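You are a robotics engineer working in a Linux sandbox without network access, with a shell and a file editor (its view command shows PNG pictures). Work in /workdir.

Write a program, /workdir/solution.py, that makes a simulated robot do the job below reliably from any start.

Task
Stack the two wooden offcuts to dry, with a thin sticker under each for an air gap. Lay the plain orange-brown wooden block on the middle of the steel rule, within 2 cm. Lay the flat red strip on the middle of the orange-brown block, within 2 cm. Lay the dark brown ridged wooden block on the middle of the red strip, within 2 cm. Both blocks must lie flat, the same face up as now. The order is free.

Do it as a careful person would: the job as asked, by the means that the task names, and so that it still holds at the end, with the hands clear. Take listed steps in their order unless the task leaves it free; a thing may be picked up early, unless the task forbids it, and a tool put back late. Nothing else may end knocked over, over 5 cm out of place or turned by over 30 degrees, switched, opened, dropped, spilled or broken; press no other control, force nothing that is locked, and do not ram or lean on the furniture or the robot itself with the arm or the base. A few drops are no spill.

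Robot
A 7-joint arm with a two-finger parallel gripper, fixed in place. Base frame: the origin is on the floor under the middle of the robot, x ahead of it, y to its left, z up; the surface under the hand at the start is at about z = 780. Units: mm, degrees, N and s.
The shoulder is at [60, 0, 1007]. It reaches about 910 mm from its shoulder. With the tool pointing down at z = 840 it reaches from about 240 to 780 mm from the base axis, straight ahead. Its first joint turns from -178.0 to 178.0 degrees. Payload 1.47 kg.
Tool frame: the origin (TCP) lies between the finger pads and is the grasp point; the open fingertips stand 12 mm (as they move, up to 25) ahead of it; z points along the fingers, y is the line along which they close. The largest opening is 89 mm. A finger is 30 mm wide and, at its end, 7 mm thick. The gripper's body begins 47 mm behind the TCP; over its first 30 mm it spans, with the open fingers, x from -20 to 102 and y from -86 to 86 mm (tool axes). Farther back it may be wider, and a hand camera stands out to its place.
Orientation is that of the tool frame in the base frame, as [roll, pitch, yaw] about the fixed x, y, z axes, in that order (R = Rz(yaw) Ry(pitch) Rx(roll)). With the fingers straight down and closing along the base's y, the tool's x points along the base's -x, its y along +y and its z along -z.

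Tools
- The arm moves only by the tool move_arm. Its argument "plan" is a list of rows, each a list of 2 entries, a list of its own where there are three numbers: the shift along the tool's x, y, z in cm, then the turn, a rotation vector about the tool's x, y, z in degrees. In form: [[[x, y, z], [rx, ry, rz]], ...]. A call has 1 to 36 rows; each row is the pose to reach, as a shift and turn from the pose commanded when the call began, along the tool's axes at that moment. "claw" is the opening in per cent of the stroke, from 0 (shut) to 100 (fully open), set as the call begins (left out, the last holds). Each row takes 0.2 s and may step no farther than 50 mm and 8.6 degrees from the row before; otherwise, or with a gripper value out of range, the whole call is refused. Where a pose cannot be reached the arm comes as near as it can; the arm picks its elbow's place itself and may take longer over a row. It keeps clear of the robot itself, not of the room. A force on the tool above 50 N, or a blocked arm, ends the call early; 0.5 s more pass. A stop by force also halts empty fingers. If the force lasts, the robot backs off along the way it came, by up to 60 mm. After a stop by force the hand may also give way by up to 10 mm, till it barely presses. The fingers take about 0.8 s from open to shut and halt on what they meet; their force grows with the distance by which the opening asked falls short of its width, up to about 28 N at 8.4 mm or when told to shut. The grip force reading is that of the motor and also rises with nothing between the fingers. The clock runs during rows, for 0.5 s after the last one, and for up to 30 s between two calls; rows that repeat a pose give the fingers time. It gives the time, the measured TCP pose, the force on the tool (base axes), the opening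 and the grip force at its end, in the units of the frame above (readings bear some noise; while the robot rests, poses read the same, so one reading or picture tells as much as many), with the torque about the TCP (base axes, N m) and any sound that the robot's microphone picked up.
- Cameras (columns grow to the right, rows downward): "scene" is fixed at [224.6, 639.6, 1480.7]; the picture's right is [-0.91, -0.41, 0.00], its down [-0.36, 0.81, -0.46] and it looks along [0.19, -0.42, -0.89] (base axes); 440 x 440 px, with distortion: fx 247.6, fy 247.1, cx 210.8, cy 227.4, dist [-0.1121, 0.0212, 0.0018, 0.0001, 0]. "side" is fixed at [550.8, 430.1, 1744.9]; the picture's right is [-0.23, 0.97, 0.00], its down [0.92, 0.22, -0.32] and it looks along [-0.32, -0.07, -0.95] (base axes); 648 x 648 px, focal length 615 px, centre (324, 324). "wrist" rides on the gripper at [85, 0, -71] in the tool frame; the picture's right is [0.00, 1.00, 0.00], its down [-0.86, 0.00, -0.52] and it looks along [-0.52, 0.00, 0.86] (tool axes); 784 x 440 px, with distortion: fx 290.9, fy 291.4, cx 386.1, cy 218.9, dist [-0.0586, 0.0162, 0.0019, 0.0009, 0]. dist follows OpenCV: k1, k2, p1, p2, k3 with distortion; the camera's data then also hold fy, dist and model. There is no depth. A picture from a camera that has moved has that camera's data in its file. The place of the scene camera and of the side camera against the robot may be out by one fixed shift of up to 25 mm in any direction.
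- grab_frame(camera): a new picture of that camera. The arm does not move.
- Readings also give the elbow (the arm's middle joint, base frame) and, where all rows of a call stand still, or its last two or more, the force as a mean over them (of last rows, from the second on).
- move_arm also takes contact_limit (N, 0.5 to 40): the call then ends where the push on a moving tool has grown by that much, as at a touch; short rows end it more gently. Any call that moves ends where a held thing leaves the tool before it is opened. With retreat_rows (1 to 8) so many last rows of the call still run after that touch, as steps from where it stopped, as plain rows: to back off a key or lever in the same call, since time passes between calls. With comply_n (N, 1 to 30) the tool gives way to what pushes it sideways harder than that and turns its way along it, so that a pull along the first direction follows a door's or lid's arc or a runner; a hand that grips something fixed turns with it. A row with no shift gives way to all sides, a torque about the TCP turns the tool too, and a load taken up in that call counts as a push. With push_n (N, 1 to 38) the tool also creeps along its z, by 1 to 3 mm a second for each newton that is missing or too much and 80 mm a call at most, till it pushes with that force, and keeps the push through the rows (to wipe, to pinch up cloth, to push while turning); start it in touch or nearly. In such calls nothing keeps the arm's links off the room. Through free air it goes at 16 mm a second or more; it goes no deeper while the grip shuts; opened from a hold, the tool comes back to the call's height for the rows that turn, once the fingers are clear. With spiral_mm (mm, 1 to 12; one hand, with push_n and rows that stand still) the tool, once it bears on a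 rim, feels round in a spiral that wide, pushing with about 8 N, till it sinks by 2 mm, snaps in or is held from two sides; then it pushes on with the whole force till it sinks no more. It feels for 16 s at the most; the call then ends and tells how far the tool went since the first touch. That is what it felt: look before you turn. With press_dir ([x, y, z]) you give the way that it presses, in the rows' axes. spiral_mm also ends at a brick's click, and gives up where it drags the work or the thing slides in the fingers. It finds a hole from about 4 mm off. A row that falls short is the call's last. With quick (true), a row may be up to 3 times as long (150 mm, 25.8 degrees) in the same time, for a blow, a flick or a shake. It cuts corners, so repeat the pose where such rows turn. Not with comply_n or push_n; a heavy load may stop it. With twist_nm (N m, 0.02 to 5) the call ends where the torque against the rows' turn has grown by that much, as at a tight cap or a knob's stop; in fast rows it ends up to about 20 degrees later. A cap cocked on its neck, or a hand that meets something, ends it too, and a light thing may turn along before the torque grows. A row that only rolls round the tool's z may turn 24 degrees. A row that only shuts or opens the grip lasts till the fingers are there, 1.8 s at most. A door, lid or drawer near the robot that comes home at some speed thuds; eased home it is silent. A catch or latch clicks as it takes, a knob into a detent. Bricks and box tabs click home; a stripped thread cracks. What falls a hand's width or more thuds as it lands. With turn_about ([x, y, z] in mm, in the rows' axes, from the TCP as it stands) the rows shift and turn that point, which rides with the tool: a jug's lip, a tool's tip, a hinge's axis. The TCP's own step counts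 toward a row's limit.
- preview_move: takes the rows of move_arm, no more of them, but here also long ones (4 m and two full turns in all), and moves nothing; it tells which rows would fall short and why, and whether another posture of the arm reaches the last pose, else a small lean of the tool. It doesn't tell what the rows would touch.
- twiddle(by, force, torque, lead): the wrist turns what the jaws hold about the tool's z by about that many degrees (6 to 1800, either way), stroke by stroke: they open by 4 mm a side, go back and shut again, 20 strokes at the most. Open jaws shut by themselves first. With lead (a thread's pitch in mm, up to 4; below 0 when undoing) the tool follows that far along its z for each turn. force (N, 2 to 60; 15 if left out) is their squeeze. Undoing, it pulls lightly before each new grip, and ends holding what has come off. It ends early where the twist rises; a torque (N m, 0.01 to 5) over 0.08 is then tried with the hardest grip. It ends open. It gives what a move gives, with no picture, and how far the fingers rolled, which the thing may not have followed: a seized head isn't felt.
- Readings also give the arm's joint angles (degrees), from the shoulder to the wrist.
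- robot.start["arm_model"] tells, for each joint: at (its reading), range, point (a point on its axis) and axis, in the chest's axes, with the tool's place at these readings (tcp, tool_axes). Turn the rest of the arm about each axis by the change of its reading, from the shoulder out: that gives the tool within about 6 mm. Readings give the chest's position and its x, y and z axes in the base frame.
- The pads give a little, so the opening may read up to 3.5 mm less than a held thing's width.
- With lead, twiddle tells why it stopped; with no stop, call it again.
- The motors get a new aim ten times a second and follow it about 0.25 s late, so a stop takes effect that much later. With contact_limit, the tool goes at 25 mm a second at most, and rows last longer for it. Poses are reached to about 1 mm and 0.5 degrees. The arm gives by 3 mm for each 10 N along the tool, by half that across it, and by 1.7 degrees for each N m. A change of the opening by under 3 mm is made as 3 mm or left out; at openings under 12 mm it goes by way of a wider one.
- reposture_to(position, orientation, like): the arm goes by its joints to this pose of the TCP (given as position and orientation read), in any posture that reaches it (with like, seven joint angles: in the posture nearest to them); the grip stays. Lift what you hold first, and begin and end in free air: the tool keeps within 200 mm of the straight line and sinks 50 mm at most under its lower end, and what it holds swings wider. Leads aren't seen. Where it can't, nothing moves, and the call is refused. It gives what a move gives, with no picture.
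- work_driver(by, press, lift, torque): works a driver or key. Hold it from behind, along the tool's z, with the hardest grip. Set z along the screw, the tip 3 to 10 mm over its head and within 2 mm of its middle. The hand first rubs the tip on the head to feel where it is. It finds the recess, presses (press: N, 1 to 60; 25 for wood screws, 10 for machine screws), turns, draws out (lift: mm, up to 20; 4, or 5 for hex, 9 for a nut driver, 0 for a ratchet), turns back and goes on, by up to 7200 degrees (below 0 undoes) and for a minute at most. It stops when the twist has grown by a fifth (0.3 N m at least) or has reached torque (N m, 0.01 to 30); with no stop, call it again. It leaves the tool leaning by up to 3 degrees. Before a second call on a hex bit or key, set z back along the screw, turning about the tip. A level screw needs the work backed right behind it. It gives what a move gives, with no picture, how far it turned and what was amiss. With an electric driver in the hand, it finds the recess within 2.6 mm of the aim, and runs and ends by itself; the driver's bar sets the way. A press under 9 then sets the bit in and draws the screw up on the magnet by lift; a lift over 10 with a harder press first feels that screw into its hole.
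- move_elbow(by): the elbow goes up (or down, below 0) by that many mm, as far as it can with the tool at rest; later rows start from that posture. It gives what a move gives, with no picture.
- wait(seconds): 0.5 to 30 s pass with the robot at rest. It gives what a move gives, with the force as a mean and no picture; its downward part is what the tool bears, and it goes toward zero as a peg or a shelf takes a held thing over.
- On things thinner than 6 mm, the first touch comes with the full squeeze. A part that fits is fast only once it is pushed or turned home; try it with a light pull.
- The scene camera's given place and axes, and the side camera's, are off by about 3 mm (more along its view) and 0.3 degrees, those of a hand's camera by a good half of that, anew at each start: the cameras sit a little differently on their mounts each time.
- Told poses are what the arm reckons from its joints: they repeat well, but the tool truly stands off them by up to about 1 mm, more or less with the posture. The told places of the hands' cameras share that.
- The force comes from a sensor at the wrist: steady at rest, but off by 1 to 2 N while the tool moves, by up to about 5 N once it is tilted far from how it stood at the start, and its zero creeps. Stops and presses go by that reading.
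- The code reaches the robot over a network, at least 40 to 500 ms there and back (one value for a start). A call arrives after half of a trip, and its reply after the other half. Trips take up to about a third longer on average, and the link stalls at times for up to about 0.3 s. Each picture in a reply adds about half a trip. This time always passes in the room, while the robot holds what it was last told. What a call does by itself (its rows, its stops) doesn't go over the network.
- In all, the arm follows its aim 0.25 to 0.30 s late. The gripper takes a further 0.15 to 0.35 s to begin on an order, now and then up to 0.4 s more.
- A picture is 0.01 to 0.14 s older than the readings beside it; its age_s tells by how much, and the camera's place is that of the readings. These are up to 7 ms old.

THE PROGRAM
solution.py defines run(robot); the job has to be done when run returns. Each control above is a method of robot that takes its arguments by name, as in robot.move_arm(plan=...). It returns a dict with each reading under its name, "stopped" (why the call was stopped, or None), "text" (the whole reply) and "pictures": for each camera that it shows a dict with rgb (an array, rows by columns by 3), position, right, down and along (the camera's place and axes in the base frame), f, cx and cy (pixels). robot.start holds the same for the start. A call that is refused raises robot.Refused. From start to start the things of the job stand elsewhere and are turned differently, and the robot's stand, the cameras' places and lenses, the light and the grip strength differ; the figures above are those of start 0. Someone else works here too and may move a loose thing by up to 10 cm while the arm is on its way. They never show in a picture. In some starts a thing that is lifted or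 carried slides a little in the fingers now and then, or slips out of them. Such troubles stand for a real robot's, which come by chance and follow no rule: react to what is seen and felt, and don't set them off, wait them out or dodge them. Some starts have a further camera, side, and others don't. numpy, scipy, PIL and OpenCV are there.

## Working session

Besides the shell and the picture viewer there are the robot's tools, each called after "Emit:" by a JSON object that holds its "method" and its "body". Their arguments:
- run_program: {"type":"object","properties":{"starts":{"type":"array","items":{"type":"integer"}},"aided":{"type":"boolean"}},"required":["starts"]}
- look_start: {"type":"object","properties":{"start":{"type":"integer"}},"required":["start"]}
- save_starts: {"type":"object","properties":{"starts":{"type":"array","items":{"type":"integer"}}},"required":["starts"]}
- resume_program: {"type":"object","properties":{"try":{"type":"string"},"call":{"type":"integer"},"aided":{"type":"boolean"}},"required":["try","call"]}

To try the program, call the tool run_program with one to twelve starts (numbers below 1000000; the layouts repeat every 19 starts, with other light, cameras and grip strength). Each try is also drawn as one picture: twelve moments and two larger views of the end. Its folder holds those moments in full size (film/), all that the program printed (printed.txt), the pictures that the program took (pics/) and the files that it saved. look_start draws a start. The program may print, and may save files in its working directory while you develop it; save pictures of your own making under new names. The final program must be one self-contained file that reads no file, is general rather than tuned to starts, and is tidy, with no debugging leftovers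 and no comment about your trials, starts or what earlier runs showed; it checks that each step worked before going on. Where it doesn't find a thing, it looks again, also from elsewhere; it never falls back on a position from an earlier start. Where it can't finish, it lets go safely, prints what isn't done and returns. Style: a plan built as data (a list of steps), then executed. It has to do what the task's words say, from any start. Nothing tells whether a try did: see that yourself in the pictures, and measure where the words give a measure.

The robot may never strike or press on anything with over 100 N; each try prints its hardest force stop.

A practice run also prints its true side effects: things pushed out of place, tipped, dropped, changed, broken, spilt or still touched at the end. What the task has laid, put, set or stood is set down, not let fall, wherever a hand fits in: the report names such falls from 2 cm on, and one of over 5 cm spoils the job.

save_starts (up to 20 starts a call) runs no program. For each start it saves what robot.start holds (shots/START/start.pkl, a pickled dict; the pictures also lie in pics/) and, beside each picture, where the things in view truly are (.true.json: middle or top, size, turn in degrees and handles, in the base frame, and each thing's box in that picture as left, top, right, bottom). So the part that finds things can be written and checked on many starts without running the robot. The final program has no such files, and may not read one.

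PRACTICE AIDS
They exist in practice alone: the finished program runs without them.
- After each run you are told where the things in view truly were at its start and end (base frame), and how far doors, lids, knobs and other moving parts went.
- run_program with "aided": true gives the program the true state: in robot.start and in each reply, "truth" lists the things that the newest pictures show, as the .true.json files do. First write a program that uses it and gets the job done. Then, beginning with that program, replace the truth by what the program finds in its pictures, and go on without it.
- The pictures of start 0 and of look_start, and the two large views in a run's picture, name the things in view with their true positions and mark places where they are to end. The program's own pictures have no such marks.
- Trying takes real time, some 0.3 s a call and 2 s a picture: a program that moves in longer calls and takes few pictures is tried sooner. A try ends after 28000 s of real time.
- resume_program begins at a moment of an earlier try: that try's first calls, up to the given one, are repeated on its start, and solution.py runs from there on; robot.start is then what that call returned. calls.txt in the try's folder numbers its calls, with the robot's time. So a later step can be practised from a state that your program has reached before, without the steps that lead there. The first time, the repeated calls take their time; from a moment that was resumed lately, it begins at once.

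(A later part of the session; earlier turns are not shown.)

```bash
cd /workdir && cat tmp/build.sh && wc -l src/*.py && cat src/a_head.py src/b_vision.py
```

```text
cd /workdir; cat src/a_head.py src/b_vision.py src/c_arm.py src/d_bench.py src/e_job.py "$@" > solution.py; python -c "import ast;ast.parse(open('solution.py').read())"; wc -l solution.py
  180 src/a_head.py
  282 src/b_vision.py
  124 src/c_arm.py
  150 src/d_bench.py
  337 src/e_job.py
 1073 total
"""Stack two wooden offcuts on thin stickers: rule, plain block, red strip, ridged block.

The wrist camera finds each thing by fitting a model of it to the picture. Every pick and
every set-down ends by touch, and every layer is looked at again before the next one follows.
Units are mm and degrees; poses are 4 x 4 matrices in the base frame.
"""
import contextlib
import itertools
from collections import namedtuple

import cv2
import numpy as np
from scipy.spatial.transform import Rotation

BENCH_Z = 780.0
SHOULDER = np.array([60.0, 0.0, 1007.0])
UP = np.array([0.0, 0.0, 1.0])


# ---------------------------------------------------------------- geometry

def frame(position=(0, 0, 0), roll=0.0, pitch=0.0, yaw=0.0):
    pose = np.eye(4)
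    pose[:3, :3] = Rotation.from_euler("xyz", [roll, pitch, yaw], degrees=True).as_matrix()
    pose[:3, 3] = position
    return pose


def shifted(pose, by):
    """The pose moved by a vector given in the base frame."""
    return frame(by) @ pose


def carried(pose, points):
    return np.asarray(points, float) @ pose[:3, :3].T + pose[:3, 3]


def direction(heading):
    return np.array([np.cos(np.radians(heading)), np.sin(np.radians(heading)), 0.0])


def heading_of(pose):
    return np.degrees(np.arctan2(pose[1, 0], pose[0, 0]))


def tilt_of(pose):
    return np.degrees(np.arccos(min(1.0, abs(pose[2, 2]))))


def azimuth(point):
    return np.degrees(np.arctan2(point[1] - SHOULDER[1], point[0] - SHOULDER[0]))


def wrap(angle, period=360.0):
    return (angle + period / 2) % period - period / 2


def apart(a, b):
    """Level distance between the origins of two poses."""
    return float(np.linalg.norm(a[:2, 3] - b[:2, 3]))


def ramp(value, zero, one):
    return np.clip((value - zero) / (one - zero), 0.0, 1.0)


def box(x, y, z):
    """The eight corners of a box with these three ranges."""
    return np.array(list(itertools.product(x, y, z)), float)


def outline(points):
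    """The convex footprint of some points, seen from above."""
    return cv2.convexHull(np.float32(np.asarray(points)[:, :2]))[:, 0].astype(float)


def gap(a, b):
    """The room between two convex footprints; below zero where they overlap."""
    sides = np.vstack([a - np.roll(a, 1, axis=0), b - np.roll(b, 1, axis=0)])
    sides = sides[np.linalg.norm(sides, axis=1) > 1e-3]
    normals = sides[:, ::-1] * [1, -1] / np.linalg.norm(sides, axis=1)[:, None]
    on_a, on_b = a @ normals.T, b @ normals.T
    return float(np.maximum(on_a.min(0) - on_b.max(0), on_b.min(0) - on_a.max(0)).max())


# ---------------------------------------------------------------- the things

class Thing:
    """A cross-section in y and z, drawn out along x. The origin is the middle of the underside."""

    def __init__(self, name, length, section, boxes, colour):
        self.name, self.length, self.colour = name, length, colour
        self.width = 2 * max(y for y, _ in section)
        self.height = max(z for _, z in section)
        self.thin = self.height < 6
        ends = (-length / 2, length / 2)
        self.boxes = [box(ends, y, z) for y, z in boxes]
        self.corners = box(ends, (-self.width / 2, self.width / 2), (0, self.height))
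        self.edge_points, self.edge_tangents, self.edge_faces = self._edge_samples(section)
        self.inner_points = np.array([
            [x, y, z] for (y0, y1), (z0, z1) in boxes
            for x in np.linspace(3 - length / 2, length / 2 - 3, 9)
            for y in np.linspace(y0 + 3, y1 - 3, 2 + int((y1 - y0) / 20))
            for z in ((z1,) if z1 - z0 < 10 else (z0 + 3, z1))])

    def _edge_samples(self, section):
        """Points along all edges, with each edge's direction and the normals of its two faces."""
        half = np.array([self.length / 2, 0, 0])
        ring = np.array([[0, y, z] for y, z in section], float)
        sides = np.roll(ring, -1, axis=0) - ring
        normals = np.cross(sides, [1, 0, 0]) / np.linalg.norm(sides, axis=1)[:, None]
        edges = []
        for i, corner in enumerate(ring):
            edges.append((corner - half, corner + half, normals[i - 1], normals[i]))
            for end in (-half, half):
                edges.append((corner + end, corner + sides[i] + end, normals[i], end / half[0]))
        samples = []
        for a, b, *faces in edges:
            size = np.linalg.norm(b - a)
            count = min(60, int(size / 3.5))
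            samples += [(a + (b - a) * (k + 1) / (count + 1), (b - a) / size, faces)
                        for k in range(count if size > 8 else 0)]
        return [np.array(column) for column in zip(*samples)]

    def visible_edges(self, eye):
        """The edge samples seen from a point in the thing's frame, and which are on a contour."""
        rays = eye - self.edge_points
        facing = np.einsum("nkj,nj->nk", self.edge_faces, rays) > 0
        seen = facing.all(axis=1) & (not self.thin) | (facing[:, 0] != facing[:, 1])
        rays = np.where(np.abs(rays) < 1e-6, 1e-6, rays)
        for corners in self.boxes:
            near = (corners.min(0) + 0.3 - self.edge_points) / rays
            far = (corners.max(0) - 0.3 - self.edge_points) / rays
            enters, leaves = np.minimum(near, far).max(1), np.maximum(near, far).min(1)
            seen &= ~((enters < leaves) & (leaves > 0))
        return seen, ~facing.all(axis=1)

    def footprint(self, pose):
        return outline(carried(pose, self.corners))

    def bottom(self, pose):
        return carried(pose, self.corners)[:, 2].min()

    def top(self, pose):
        return carried(pose, self.corners)[:, 2].max()


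def slab(name, length, width, height, colour):
    y = width / 2
    return Thing(name, length, [(-y, 0), (y, 0), (y, height), (-y, height)],
                 [((-y, y), (0, height))], colour)


# Hue ranges (red is 0, yellow 60) that the middle of a thing lies in, and its least saturation.
Colour = namedtuple("Colour", "low high saturation")

RULE = slab("steel rule", 450, 34, 2, None)
BLOCK = slab("orange-brown block", 100, 60, 35, Colour(23, 36, 0.16))
STRIP = slab("red strip", 100, 30, 3, Colour(-8, 8, 0.25))
RIDGED = Thing("dark ridged block", 90,
               [(-30, 0), (30, 0), (30, 30), (18, 30), (18, 6), (-18, 6), (-18, 30), (-30, 30)],
               [((-30, 30), (0, 6)), ((-30, -18), (0, 30)), ((18, 30), (0, 30))],
               Colour(14, 24, 0.10))
THINGS = (RULE, BLOCK, STRIP, RIDGED)


# ---------------------------------------------------------------- the gripper

def tip_reach(opening):
    """How far the fingertips stand ahead of the TCP; the linkage lengthens as it shuts."""
    return float(np.interp(opening, [0, 18, 31, 40, 49, 62, 76, 89],
                           [24.3, 25.1, 24.7, 23.8, 22.8, 20.6, 16.7, 12.1]))


def finger_parts(opening):
    """Boxes round the tip, the blade and the knuckle of both fingers, in the tool frame."""
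    tip, inner = tip_reach(opening), opening / 2
    return [box((-wide, wide), (side * inner, side * (inner + thick)), (tip - back, tip - front))
            for side in (-1, 1)
            for wide, thick, front, back in ((15, 8, 0, 9), (15, 14, 9, 40), (19, 42, 40, 80))]


# ---------------------------------------------------------------- seeing

# How far a fit may move a pose: shifts along and turns about the thing's x, y and z.
ON_A_PLANE = (60, 60, 3, 0, 0, 30)
IN_THE_FINGERS = (15, 2, 10, 0, 2, 0)
ANYHOW = (60, 60, 30, 15, 25, 30)

# support: the share of the model's edges that the picture bears out; shown: the share of them
# that is in view; whole: whether both ends are in view.
Sighting = namedtuple("Sighting", "pose support shown whole", defaults=(0.0, 0.0, False))


def merit(sighting):
    return sighting.support * (1 + sighting.shown + 0.3 * sighting.whole)


class View:
    """One picture of the wrist camera, with the colour maps that the searches need."""

    def __init__(self, picture, hand, opening):
        self.eye = np.array(picture["position"], float)
        self.axes = np.array([picture[key] for key in ("right", "down", "along")], float)
        self.focal = np.array([picture["f"], picture.get("fy", picture["f"])], float)
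        self.centre = np.array([picture["cx"], picture["cy"]], float)
        self.dist = np.array(picture.get("dist", np.zeros(5)), float)
        self.fingers = [carried(hand, part) for part in finger_parts(opening)]

        rgb = cv2.GaussianBlur(np.float32(picture["rgb"]), (0, 0), 0.8)
        self.size = rgb.shape[:2]
        peak = rgb.max(axis=2)
        greys = rgb[(peak - rgb.min(axis=2) < 0.25 * peak) & (peak > 25) & (peak < 230)]
        if len(greys) > 1000:
            rgb /= np.median(greys / greys.mean(axis=1, keepdims=True), axis=0)
        red, green, blue = cv2.split(rgb)
        light = rgb.mean(axis=2)
        chroma = cv2.merge([red - (green + blue) / 2, 0.866 * (green - blue)])
        self.features = np.dstack([light + 12, chroma])
        smooth = cv2.GaussianBlur(chroma, (0, 0), 1.5)
        self.hue = np.degrees(np.arctan2(smooth[..., 1], smooth[..., 0]))
        self.saturation = np.linalg.norm(chroma, axis=2) / (peak + 10)

    def project(self, points):
        local = (points - self.eye) @ self.axes.T
        x, y = (np.clip(local[..., i] / np.maximum(local[..., 2], 1.0), -2, 2) for i in (0, 1))
        k1, k2, p1, p2, k3 = self.dist
        r2 = x * x + y * y
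        scale = 1 + r2 * (k1 + r2 * (k2 + r2 * k3))
        return np.stack([x * scale + 2 * p1 * x * y + p2 * (r2 + 2 * x * x),
                         y * scale + p1 * (r2 + 2 * y * y) + 2 * p2 * x * y],
                        axis=-1) * self.focal + self.centre

    def on_plane(self, pixels, z):
        """Where the rays of these pixels meet a level plane; rays near the horizon are left out."""
        flat = cv2.undistortPoints(((pixels - self.centre) / self.focal)[:, None], np.eye(3),
                                   self.dist)[:, 0]
        rays = np.column_stack([flat, np.ones(len(flat))]) @ self.axes
        rays = rays[rays[:, 2] < -0.3]
        return self.eye + rays * ((z - self.eye[2]) / rays[:, 2:])

    def sample(self, image, pixels):
        """Interpolated values of a map at pixels of any array shape; zero outside the picture."""
        grid = np.float32(pixels).reshape(len(pixels), -1, 2)
        values = cv2.remap(image, grid, None, cv2.INTER_LINEAR)
        return values.reshape(pixels.shape[:-1] + image.shape[2:])

    def covered(self, solids):
        """The mask of the picture that some convex solids cover."""
        mask = np.zeros(self.size, np.uint8)
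        for corners in solids:
            between = (corners[:, None] + corners[None]).reshape(-1, 3) / 2
            between = between[(between - self.eye) @ self.axes[2] > 10]
            if len(between):
                hull = cv2.convexHull(np.int32(np.round(self.project(between) * 8)))
                cv2.fillConvexPoly(mask, hull, 1, shift=3)
        return mask

    def clear_of(self, solids):
        """The mask of the picture that neither the fingers nor these solids hide."""
        hidden = cv2.dilate(self.covered(self.fingers + solids), np.ones((5, 5), np.uint8))
        clear = np.float32(1 - hidden)
        clear[:3] = clear[-3:] = clear[:, :3] = clear[:, -3:] = 0
        return clear

    def likeness(self, thing, slack):
        """How well each pixel suits a thing's colour, with so much slack on its hue."""
        if thing.colour is None:
            return np.float32(ramp(self.saturation, 0.25, 0.15))
        low, high, saturation = thing.colour
        return np.float32(ramp(self.hue, low - slack, low) * ramp(self.hue, high + slack, high)
                          * ramp(self.saturation, 0.5 * saturation, saturation))


class Finder:
    """Finds one thing in one view, past the solids that may hide it."""

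    def __init__(self, view, thing, hiders=()):
        self.view, self.thing = view, thing
        self.clear = view.clear_of(list(hiders))
        self.behind = view.covered(hiders)
        self.like = view.likeness(thing, slack=10)

    def _match_edges(self, pose, reach):
        """For each edge sample in view, the best picture edge within reach across it."""
        view, thing = self.view, self.thing
        seen, contour = thing.visible_edges(carried(np.linalg.inv(pose), view.eye))
        points, contour = thing.edge_points[seen], contour[seen]
        pixels = view.project(carried(pose, points))
        along = view.project(carried(pose, points + thing.edge_tangents[seen])) - pixels
        along /= np.linalg.norm(along, axis=1, keepdims=True) + 1e-9
        across = along[:, ::-1] * [1, -1]
        outward = view.project(carried(pose, points + thing.edge_faces[seen].sum(axis=1))) - pixels
        across[(across * outward).sum(axis=1) < 0] *= -1
        if len(thing.boxes) > 1:
            body = np.float32(view.covered([carried(pose, part) for part in thing.boxes]))
            contour &= view.sample(body, pixels + 4 * across) < 0.5
        usable = view.sample(self.clear, pixels) > 0.9

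        offsets = np.arange(-reach - 3, reach + 3.1, 0.5)
        lines = pixels[:, None] + offsets[:, None] * across[:, None]
        profile = sum(view.sample(view.features, lines + k * along[:, None]) for k in (-2, 0, 2)) / 3
        like = view.sample(self.like, lines)
        change = (profile[:, :-4] - profile[:, 4:])[:, 4:-4]
        step = np.linalg.norm(change, axis=2)
        contrast = step / profile[:, 6:-6, 0].clip(12)
        inside, outside = like[:, :-12], like[:, 12:]
        if thing.colour is None:
            suits = inside * np.where(change[..., 0] > 0, 1.0, 0.5)
        else:
            suits = np.where(contour[:, None], inside * (1 - 0.4 * outside), np.minimum(inside, outside))
        peaks = step >= cv2.dilate(step, np.ones((1, 5), np.uint8))
        peaks[:, [0, -1]] = False
        offsets = offsets[6:-6]
        worth = peaks * ramp(contrast, 0.03, 0.10) * suits * (view.sample(self.clear, lines)[:, 6:-6] > 0.9)
        best = np.argmax(worth * (1 + 0.3 * ramp(contrast, 0, 0.5)) * (1 - 0.3 * (offsets / reach) ** 2), axis=1)
        worth = worth[np.arange(len(best)), best]
        targets = pixels + offsets[best, None] * across
        return points[usable], across[usable], targets[usable], worth[usable], usable.mean()

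    def fit(self, guess, freedom, reaches=(12, 8, 5, 3, 3)):
        """Pull the model's edges onto the picture's, moving it only in the free directions."""
        free = np.flatnonzero(freedom)
        spread = np.array(freedom, float)[free]

        def pose_at(values):
            move = np.zeros(6)
            move[free] = values
            return guess @ frame(move[:3], *move[3:])

        values = np.zeros(len(free))
        for reach in reaches:
            points, across, targets, worth, _ = self._match_edges(pose_at(values), reach)
            if worth.sum() < 8:
                return Sighting(guess)

            def misses(trial):
                return ((targets - self.view.project(carried(pose_at(trial), points))) * across).sum(1)

            miss = misses(values)
            slope = np.column_stack([(miss - misses(values + 0.1 * unit)) / 0.1
                                     for unit in np.eye(len(free))])
            move = np.zeros(len(free))
            for scale in (reach, reach / 2, reach / 3, reach / 3):
                weight = worth / (1 + ((miss - slope @ move) / scale) ** 2) ** 2 / 4
                move = np.linalg.solve(slope.T * weight @ slope + np.diag(spread ** -2),
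                                       slope.T * weight @ miss - values / spread ** 2)
            values = values + move
        return self._rate(pose_at(values))

    def fit_level(self, guess):
        """Fit the thing lying level at the guess's height, where its size must come out right."""
        found = self.fit(guess, ON_A_PLANE)
        ray = found.pose[:3, 3] - self.view.eye
        excess = (guess[2, 3] - found.pose[2, 3]) / ray[2]
        return found._replace(pose=shifted(found.pose, excess * ray),
                              support=found.support * ramp(abs(excess), 0.08, 0.04))

    def fit_leaning(self, guess):
        """Fit the thing at any slant, where one of its edges must come out near the bench."""
        found = self.fit(guess, ANYHOW, reaches=(20, 14, 10, 7, 5, 3, 3))
        afloat = abs(self.thing.bottom(found.pose) - BENCH_Z)
        return found._replace(support=found.support * ramp(afloat, 18, 10) * (4 < tilt_of(found.pose) < 50))

    def _rate(self, pose):
        """How much of the model the picture bears out; nothing where the colour is another."""
        view, thing = self.view, self.thing
        scale = view.focal[0] / np.linalg.norm(pose[:3, 3] - view.eye)
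        points, _, _, worth, shown = self._match_edges(pose, np.ceil(2 * (1.2 + 0.8 * scale)) / 2)
        pixels = view.project(carried(pose, thing.inner_points))
        pixels = np.int32(pixels[view.sample(self.clear, pixels) > 0.9])
        if len(points) < 10 or len(pixels) < 3:
            return Sighting(pose)
        at_end = np.abs(points[:, 0]) > thing.length / 2 - 0.1
        ends, sides = ([ramp(worth[part], 0, 0.5).mean() for part in (group & (value < 0), group & (value >= 0))
                        if part.sum() >= 4]
                       for group, value in ((at_end, points[:, 0]), (~at_end, points[:, 1])))
        if not ends or not sides:
            return Sighting(pose)
        support = 0.7 * np.mean(ends + sides) + 0.3 * min(ends + sides)
        support *= ramp(self.like[pixels[:, 1], pixels[:, 0]].mean(), 0.4, 0.8)
        if thing.colour:
            hue = np.median(view.hue[pixels[:, 1], pixels[:, 0]])
            support *= ramp(hue, thing.colour.low - 4, thing.colour.low)
            support *= ramp(hue, thing.colour.high + 4, thing.colour.high)
        return Sighting(pose, float(support), float(shown), len(ends) == 2)

    def search(self, z, centre, radius):
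        """Sightings of the thing lying level at a height, within a circle."""
        propose = self._coloured_patches if self.thing.colour else self._long_bands
        return [self.fit_level(guess) for guess in propose(z, centre[:2], radius)]

    def search_leaning(self, centre, radius):
        """Sightings of the thing with one end propped up, within a circle."""
        return [self.fit_leaning(guess @ frame(pitch=pitch))
                for guess in self._coloured_patches(BENCH_Z + 18, centre[:2], radius)
                for pitch in (-22, 0, 22)]

    def _coloured_patches(self, z, centre, radius):
        """Poses that cover as much of the thing's colour as they can, a few for each patch."""
        view, thing = self.view, self.thing
        like = view.likeness(thing, slack=4)
        gain = cv2.GaussianBlur((2 * like - 1) * self.clear, (0, 0), 1.5)
        mask = cv2.morphologyEx(np.uint8(like * self.clear > 0.5), cv2.MORPH_OPEN, np.ones((3, 3)))
        mask |= self.behind
        count, labels = cv2.connectedComponents(cv2.dilate(mask, np.ones((7, 7))))
        yaws = np.arange(0, 180, 7.5)
        turned = np.array([carried(frame(yaw=yaw), thing.inner_points) for yaw in yaws])
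        for label in range(1, count):
            pixels = np.argwhere((labels == label) & (mask > 0))[::2, ::-1]
            if len(pixels) < 60:
                continue
            spots = np.unique(np.round(view.on_plane(pixels, z + thing.height / 2)[:, :2] / 5), axis=0) * 5
            if len(spots) < 25:
                continue
            spots = spots[np.linalg.norm(spots - centre, axis=1) < radius]
            spots = spots[::1 + len(spots) // 700]
            if not len(spots):
                continue
            places = np.column_stack([spots, np.full(len(spots), z)])
            scores = view.sample(gain, view.project(places[:, None, None] + turned)).mean(axis=2)
            for _ in range(4):
                i, k = np.unravel_index(np.argmax(scores), scores.shape)
                if scores[i, k] < 0.1:
                    break
                yield frame(places[i], yaw=yaws[k])
                near = np.linalg.norm(spots - spots[i], axis=1) < 11
                scores[np.ix_(near, np.abs(wrap(yaws - yaws[k], 180)) < 20)] = -1

    def _long_bands(self, z, centre, radius, cell=2.43):
        """Poses where a view from above shows an even, brighter band of the thing's size."""
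        view, thing = self.view, self.thing
        n = int((radius + thing.length / 2 + 20) / cell)
        ticks = np.arange(-n, n + 1) * cell
        xs, ys = np.meshgrid(ticks + centre[0], ticks + centre[1])
        pixels = view.project(np.dstack([xs, ys, np.full_like(xs, z + thing.height)]))
        plan = view.sample(np.dstack([np.log(view.features[..., 0]), self.clear, self.like]), pixels)
        length, side = int(thing.length / cell) | 1, round(thing.width / 2 / cell)

        def at(image, down=0, right=0):
            return np.roll(image, (-down, -right), axis=(0, 1))

        found = []
        for yaw in np.arange(0, 180, 2.0):
            turn = cv2.getRotationMatrix2D((n, n), yaw, 1.0)
            light, clear, like = cv2.split(cv2.warpAffine(plan, turn, plan.shape[1::-1]))
            rows, columns = cv2.blur(light, (7, 2)), cv2.blur(light, (2, 11))
            left, right = (at(rows, s * (side - 2)) - at(rows, s * (side + 2)) for s in (-1, 1))
            uneven = sum(np.abs(at(rows, 2 * s) - at(rows, 4 * s)) for s in (-1, 1))
            rim = np.minimum(left, right)
            band = ramp(rim, 0, 0.15) * ramp(uneven - rim / 2, 0.5, 0.2) * like
            clear = np.float32(clear > 0.9)
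            band = (band - 0.35) * at(clear, side + 2) * at(clear, -side - 2)
            score = cv2.blur(band, (length, 1), borderType=cv2.BORDER_CONSTANT)
            for s in (-1, 1):
                inner, outer = s * (length // 2 - 2), s * (length // 2 + 2)
                end = ramp(at(columns, 0, inner) - at(columns, 0, outer), 0, 0.15) - 0.5
                score += 0.12 * end * at(clear, 0, inner) * at(clear, 0, outer)
            row, column = np.unravel_index(np.argmax(score), score.shape)
            place = carried(frame((*centre, z), yaw=yaw), [ticks[column], ticks[row], 0])
            found.append((score[row, column], frame(place, yaw=yaw)))
        return [pose for score, pose in sorted(found, key=lambda f: -f[0])[:5] if score > 0.05]
```

```bash
cd /workdir && cat src/c_arm.py src/d_bench.py
```

```text
# ---------------------------------------------------------------- moving

class Setback(Exception):
    """Something went wrong that another attempt may put right."""


def hand_at(position, heading, lean=0.0):
    """Fingers down and the camera toward the heading; a lean swings the tips that way too."""
    return frame(position, 180.0, -lean, heading)


def outward(heading, place):
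    """Of a heading and its opposite, the one that points away from the robot."""
    return azimuth(place) + wrap(heading - azimuth(place), 180)


def within_reach(hand):
    """Whether upper arm and forearm span the way from the shoulder to the wrist."""
    along = hand[:3, 2]
    wrist = hand[:3, 3] - 247 * along - SHOULDER
    aside = wrist - (wrist @ along) * along
    return np.linalg.norm(wrist - 76 * aside / np.linalg.norm(aside)) < 633


def viewpoint(place, heading, distance):
    """A pose that points at a place from a distance, as upright as the reach allows."""
    poses = [hand_at(place, outward(choice, place), lean) @ frame((0, 0, -distance))
             for lean in range(0, 55, 5) for choice in (heading, azimuth(place))]
    return next(filter(within_reach, poses), poses[-1])


def between(start, end, step):
    """Hand poses that lead straight from one to another; the camera stays on the outer side."""
    def values(hand):
        roll, pitch, yaw = Rotation.from_matrix(hand[:3, :3]).as_euler("xyz", degrees=True)
        radial = azimuth(hand[:3, 3])
        return np.array([*hand[:3, 3], roll % 360, pitch, radial + wrap(yaw - radial)])

    first, change = values(start), values(end) - values(start)
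    count = int(max(np.linalg.norm(change[:3]) / step, np.linalg.norm(change[3:]) / 7)) + 1
    return [frame(row[:3], *row[3:]) for row in np.linspace(first, first + change, count + 1)[1:]]


class Arm:
    """The robot's controls in terms of poses."""

    STROKE = 89.0
    TOUCH_N = 3.0
    ROWS_PER_CALL = 24

    def __init__(self, robot):
        self.robot = robot
        self._note(robot.start)

    def _note(self, reply):
        self.pose = frame(reply["position"], *reply["orientation"])
        self.opening = reply["width"]
        self.stopped = reply["stopped"]

    def _run(self, way, **options):
        """Go through these poses; False if the robot stopped on the way."""
        for first in range(0, len(way), self.ROWS_PER_CALL):
            part = way[first:first + self.ROWS_PER_CALL]
            rows = np.linalg.inv(self.pose) @ np.array(part)
            plan = [[(row[:3, 3] / 10).tolist(),
                     Rotation.from_matrix(row[:3, :3]).as_rotvec(degrees=True).tolist()] for row in rows]
            self._note(self.robot.move_arm(plan=plan, **options))
            if self.stopped:
                return False
            if np.linalg.norm(self.pose[:3, 3] - part[-1][:3, 3]) > 9:
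                raise Setback("the arm fell short of a pose")
        return True

    def _way(self, goals, step):
        return [pose for a, b in zip([self.pose] + goals, goals) for pose in between(a, b, step)]

    def move(self, goals, step=40.0, **options):
        """Go through free air by way of these poses, and settle at the last."""
        if not self._run(self._way(goals, step) + goals[-1:], **options):
            raise Setback("a move was " + self.stopped.split(";")[0])

    def rise(self, by):
        self.move([shifted(self.pose, by * UP)], step=20)

    def travel(self, goal, over):
        """Go to a pose with the hand no lower on the way than a height."""
        lifted = [shifted(pose, max(0.0, over - pose[2, 3]) * UP) for pose in (self.pose, goal)]
        self.move(lifted + [goal])

    def feel(self, goal, slack):
        """Creep to a pose until a touch; returns how far short of it the hand stopped.

        A touch that comes more than the slack short of it counts only if it comes again.
        """
        short = np.inf
        for _ in range(4):
            rest = self.pose[:3, 3] - goal[:3, 3]
            near = shifted(goal, rest * min(1.0, 16 / (np.linalg.norm(rest) + 1e-6)))
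            way = between(self.pose, near, 4.5) + between(near, goal, 1.5)
            arrived = self._run(way, contact_limit=self.TOUCH_N)
            before, short = short, np.linalg.norm(self.pose[:3, 3] - goal[:3, 3])
            if arrived or short < slack or before - short < 2.5:
                break
        return short

    def grip(self, opening):
        self._run([self.pose], claw=min(100.0, 100 * opening / self.STROKE))

    def holds(self, thing):
        return abs(self.opening - thing.width) < min(4.5, 0.1 * thing.width)

    def unfold(self, hand):
        """Go to a pose by the joints, into the elbow-up posture that has room all round."""
        radial = azimuth(hand[:3, 3])
        self._note(self.robot.reposture_to(
            position=hand[:3, 3].tolist(),
            orientation=Rotation.from_matrix(hand[:3, :3]).as_euler("xyz", degrees=True).tolist(),
            like=[float(radial), 0, 0, 100, 0, 80, float(wrap(radial - heading_of(hand)))]))

    def look(self):
        picture = self.robot.grab_frame(camera="wrist")["pictures"]["wrist"]
        return View(picture, self.pose, self.opening)


# ---------------------------------------------------------------- what lies where

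SEEN = 0.6          # least support of a sighting that is believed
CARRY_GAP = 28.0    # a carried thing stays about this low over the bench, so a slip does no harm
CROSS_GAP = 12.0    # and this low over what it crosses

# hand: the pose at full depth; opening: the fingers' opening on the way down; room: beside them.
Grasp = namedtuple("Grasp", "hand opening room")


def finger_sweep(thing, opening):
    """The space that the fingers pass through between an opening and a thing's width."""
    return [np.vstack(pair) for pair in zip(finger_parts(opening), finger_parts(thing.width))]


class Bench:
    """The poses of the things that lie on the bench, and the room between them."""

    def __init__(self):
        self.poses = {}

    def others(self, thing):
        return [(other, pose) for other, pose in self.poses.items() if other is not thing]

    def lying_on(self, thing):
        """The things that rest on a thing, or on what rests on it."""
        own = self.poses[thing]
        return [(other, pose) for other, pose in self.others(thing)
                if pose[2, 3] > own[2, 3] + thing.height - 1
                and gap(other.footprint(pose), thing.footprint(own)) < 0]

    def lies_on(self, thing, support, middle, tolerance):
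        """Whether a thing lies flat on top of another, with its middle near a point."""
        pose = self.poses[thing]
        return (tilt_of(pose) < 4 and abs(pose[2, 3] - support.top(self.poses[support])) < 4
                and np.linalg.norm(pose[:2, 3] - middle[:2]) < tolerance)

    def level_under(self, thing, pose):
        """The height of what lies under a thing's middle and no higher than its underside."""
        middle = outline(carried(pose, box((-1, 1), (-1, 1), (0,))))
        return max([BENCH_Z] + [other.top(place) for other, place in self.others(thing)
                                if other.top(place) < pose[2, 3] + 4
                                and gap(other.footprint(place), middle) < 0])

    def see(self, view, thing, in_hand=(), radius=150.0):
        """Bring a thing's pose up to date from a view; returns the sighting, or None.

        A sighting of one end alone can confirm the known pose, but cannot replace it.
        """
        known = self.poses[thing]
        hiders = self.lying_on(thing) + list(in_hand)
        finder = Finder(view, thing, [carried(pose, part) for other, pose in hiders for part in other.boxes])

        def best_of(sightings):
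            return max((found for found in sightings if found.whole or apart(found.pose, known) < 8),
                       key=merit, default=Sighting(known))

        best = best_of([finder.fit_leaning(known) if tilt_of(known) > 4 else finder.fit_level(known)])
        if radius and best.support < 0.7:
            levels = {BENCH_Z} | {round(other.top(pose)) for other, pose in self.others(thing)
                                  if thing.colour and other.top(pose) > BENCH_Z + 10
                                  and apart(pose, known) < radius}
            best = best_of([best] + [found for z in levels for found in finder.search(z, known[:3, 3], radius)])
        if radius and thing.colour and best.support < 0.7:
            leaning = best_of(finder.search_leaning(known[:3, 3], radius))
            best = leaning if leaning.support > best.support + 0.1 else best
        if best.support < SEEN or best.shown < 0.25:
            return None
        pose = best.pose
        if not best.whole:
            pose = pose @ frame(carried(np.linalg.inv(pose), known[:3, 3]) * (1, 0, 0))
        sunk = pose[2, 3] - self.level_under(thing, pose)
        self.poses[thing] = shifted(pose, -sunk * UP) if tilt_of(pose) < 4 and sunk < 4 else pose
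        return best

    def room(self, solids, obstacles):
        """The least level gap between some solids and those obstacles that reach up to them."""
        return min([100.0] + [gap(outline(solid), other.footprint(pose))
                              for other, pose in obstacles for solid in solids
                              if solid[:, 2].min() < other.top(pose) + 1])

    def obstacles_round(self, thing):
        """What the fingers must stay clear of: all but a block that carries the thing."""
        level = self.poses[thing][2, 3]
        return [(other, pose) for other, pose in self.others(thing)
                if other is RULE or abs(other.top(pose) - level) > 4 or tilt_of(self.poses[thing]) > 4]

    def choose_grasp(self, thing, favourite):
        """A grasp across the thing's width, near a favourite offset along it, with room for it."""
        pose = self.poses[thing]
        if abs(wrap(heading_of(pose) - azimuth(pose[:3, 3]))) > 90:
            pose = pose @ frame(yaw=180)
        limit, depth = (50, -6) if thing.thin else (25, 4)
        obstacles, rated = self.obstacles_round(thing), []
        for offset in range(-limit, limit + 1, 5):
            for lean in range(0, 32, 2):
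                tips = (offset, 0, depth + 15 * np.sin(np.radians(lean)))
                hand = pose @ hand_at(tips, 0, lean) @ frame((0, 0, -tip_reach(thing.width)))
                if within_reach(shifted(hand, 45 * UP)):
                    break
            for spare in (16, 10):
                opening = thing.width + spare
                room = self.room([carried(hand, part) for part in finger_sweep(thing, opening)], obstacles)
                worth = min(room, 7) + spare / 3 - abs(offset - favourite) / 15 - lean / 8
                rated.append((worth, Grasp(hand, opening, room)))
        return max(rated, key=lambda pair: pair[0])[1]

    def rule_frame(self):
        """The rule's pose with y toward the back of the bench, away from the robot."""
        pose = self.poses[RULE]
        return pose if pose[:3, 1] @ (pose[:3, 3] - SHOULDER) > 0 else pose @ frame(yaw=180)

    def plan_route(self, thing, grip, goal):
        """Low poses for a held thing that lead from where it is to over a goal.

        The route stays behind the rule's line, which is known to be over the bench, passes
        beside the tall things where it can, and climbs where it nears one.
        """
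        release = np.linalg.inv(grip)
        start, rule = self.poses[thing], self.rule_frame()
        tall = [(other.footprint(pose), other.top(pose), apart(pose, goal) > 25)
                for other, pose in self.others(thing) if other.top(pose) > BENCH_Z + 10]
        to_rule = np.linalg.inv(rule)
        low, high = sorted(carried(to_rule, [start[:3, 3], goal[:3, 3]])[:, 0])
        corners = [(start[:3, 3] + goal[:3, 3]) / 2] + [
            carried(rule, (x, y, 0)) for x in np.arange(low + 50, high + 50, 50) for y in range(0, 241, 40)]

        def by_way_of(corner):
            turn = shifted(goal, corner - goal[:3, 3])
            return [hand @ grip for a, b in ((start, turn), (turn, goal))
                    for hand in between(a @ release, b @ release, 22)]

        def cost(route):
            total = 0.0
            for before, pose in zip([start] + route, route):
                footprint = thing.footprint(pose)
                hazard = sum(8 * ramp(gap(footprint, other), 25, 0) for other, _, avoid in tall if avoid)
                hazard += 2 * ramp(carried(to_rule, pose[:3, 3])[1], 100, 200)
                hazard += 50 * (not within_reach(shifted(pose @ release, CARRY_GAP * UP)))
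                total += (1 + hazard) * apart(before, pose)
            return total

        route = [start] + min(map(by_way_of, corners), key=cost)
        least = BENCH_Z + max(CARRY_GAP, thing.height + 2)
        needs = [max([least] + [top + CROSS_GAP for other, top, _ in tall
                                if gap(thing.footprint(pose), other) < 30]) for pose in route]
        return [shifted(pose, (max(needs[max(i - 1, 0):i + 2]) - thing.bottom(pose)) * UP)
                for i, pose in enumerate(route)]
```

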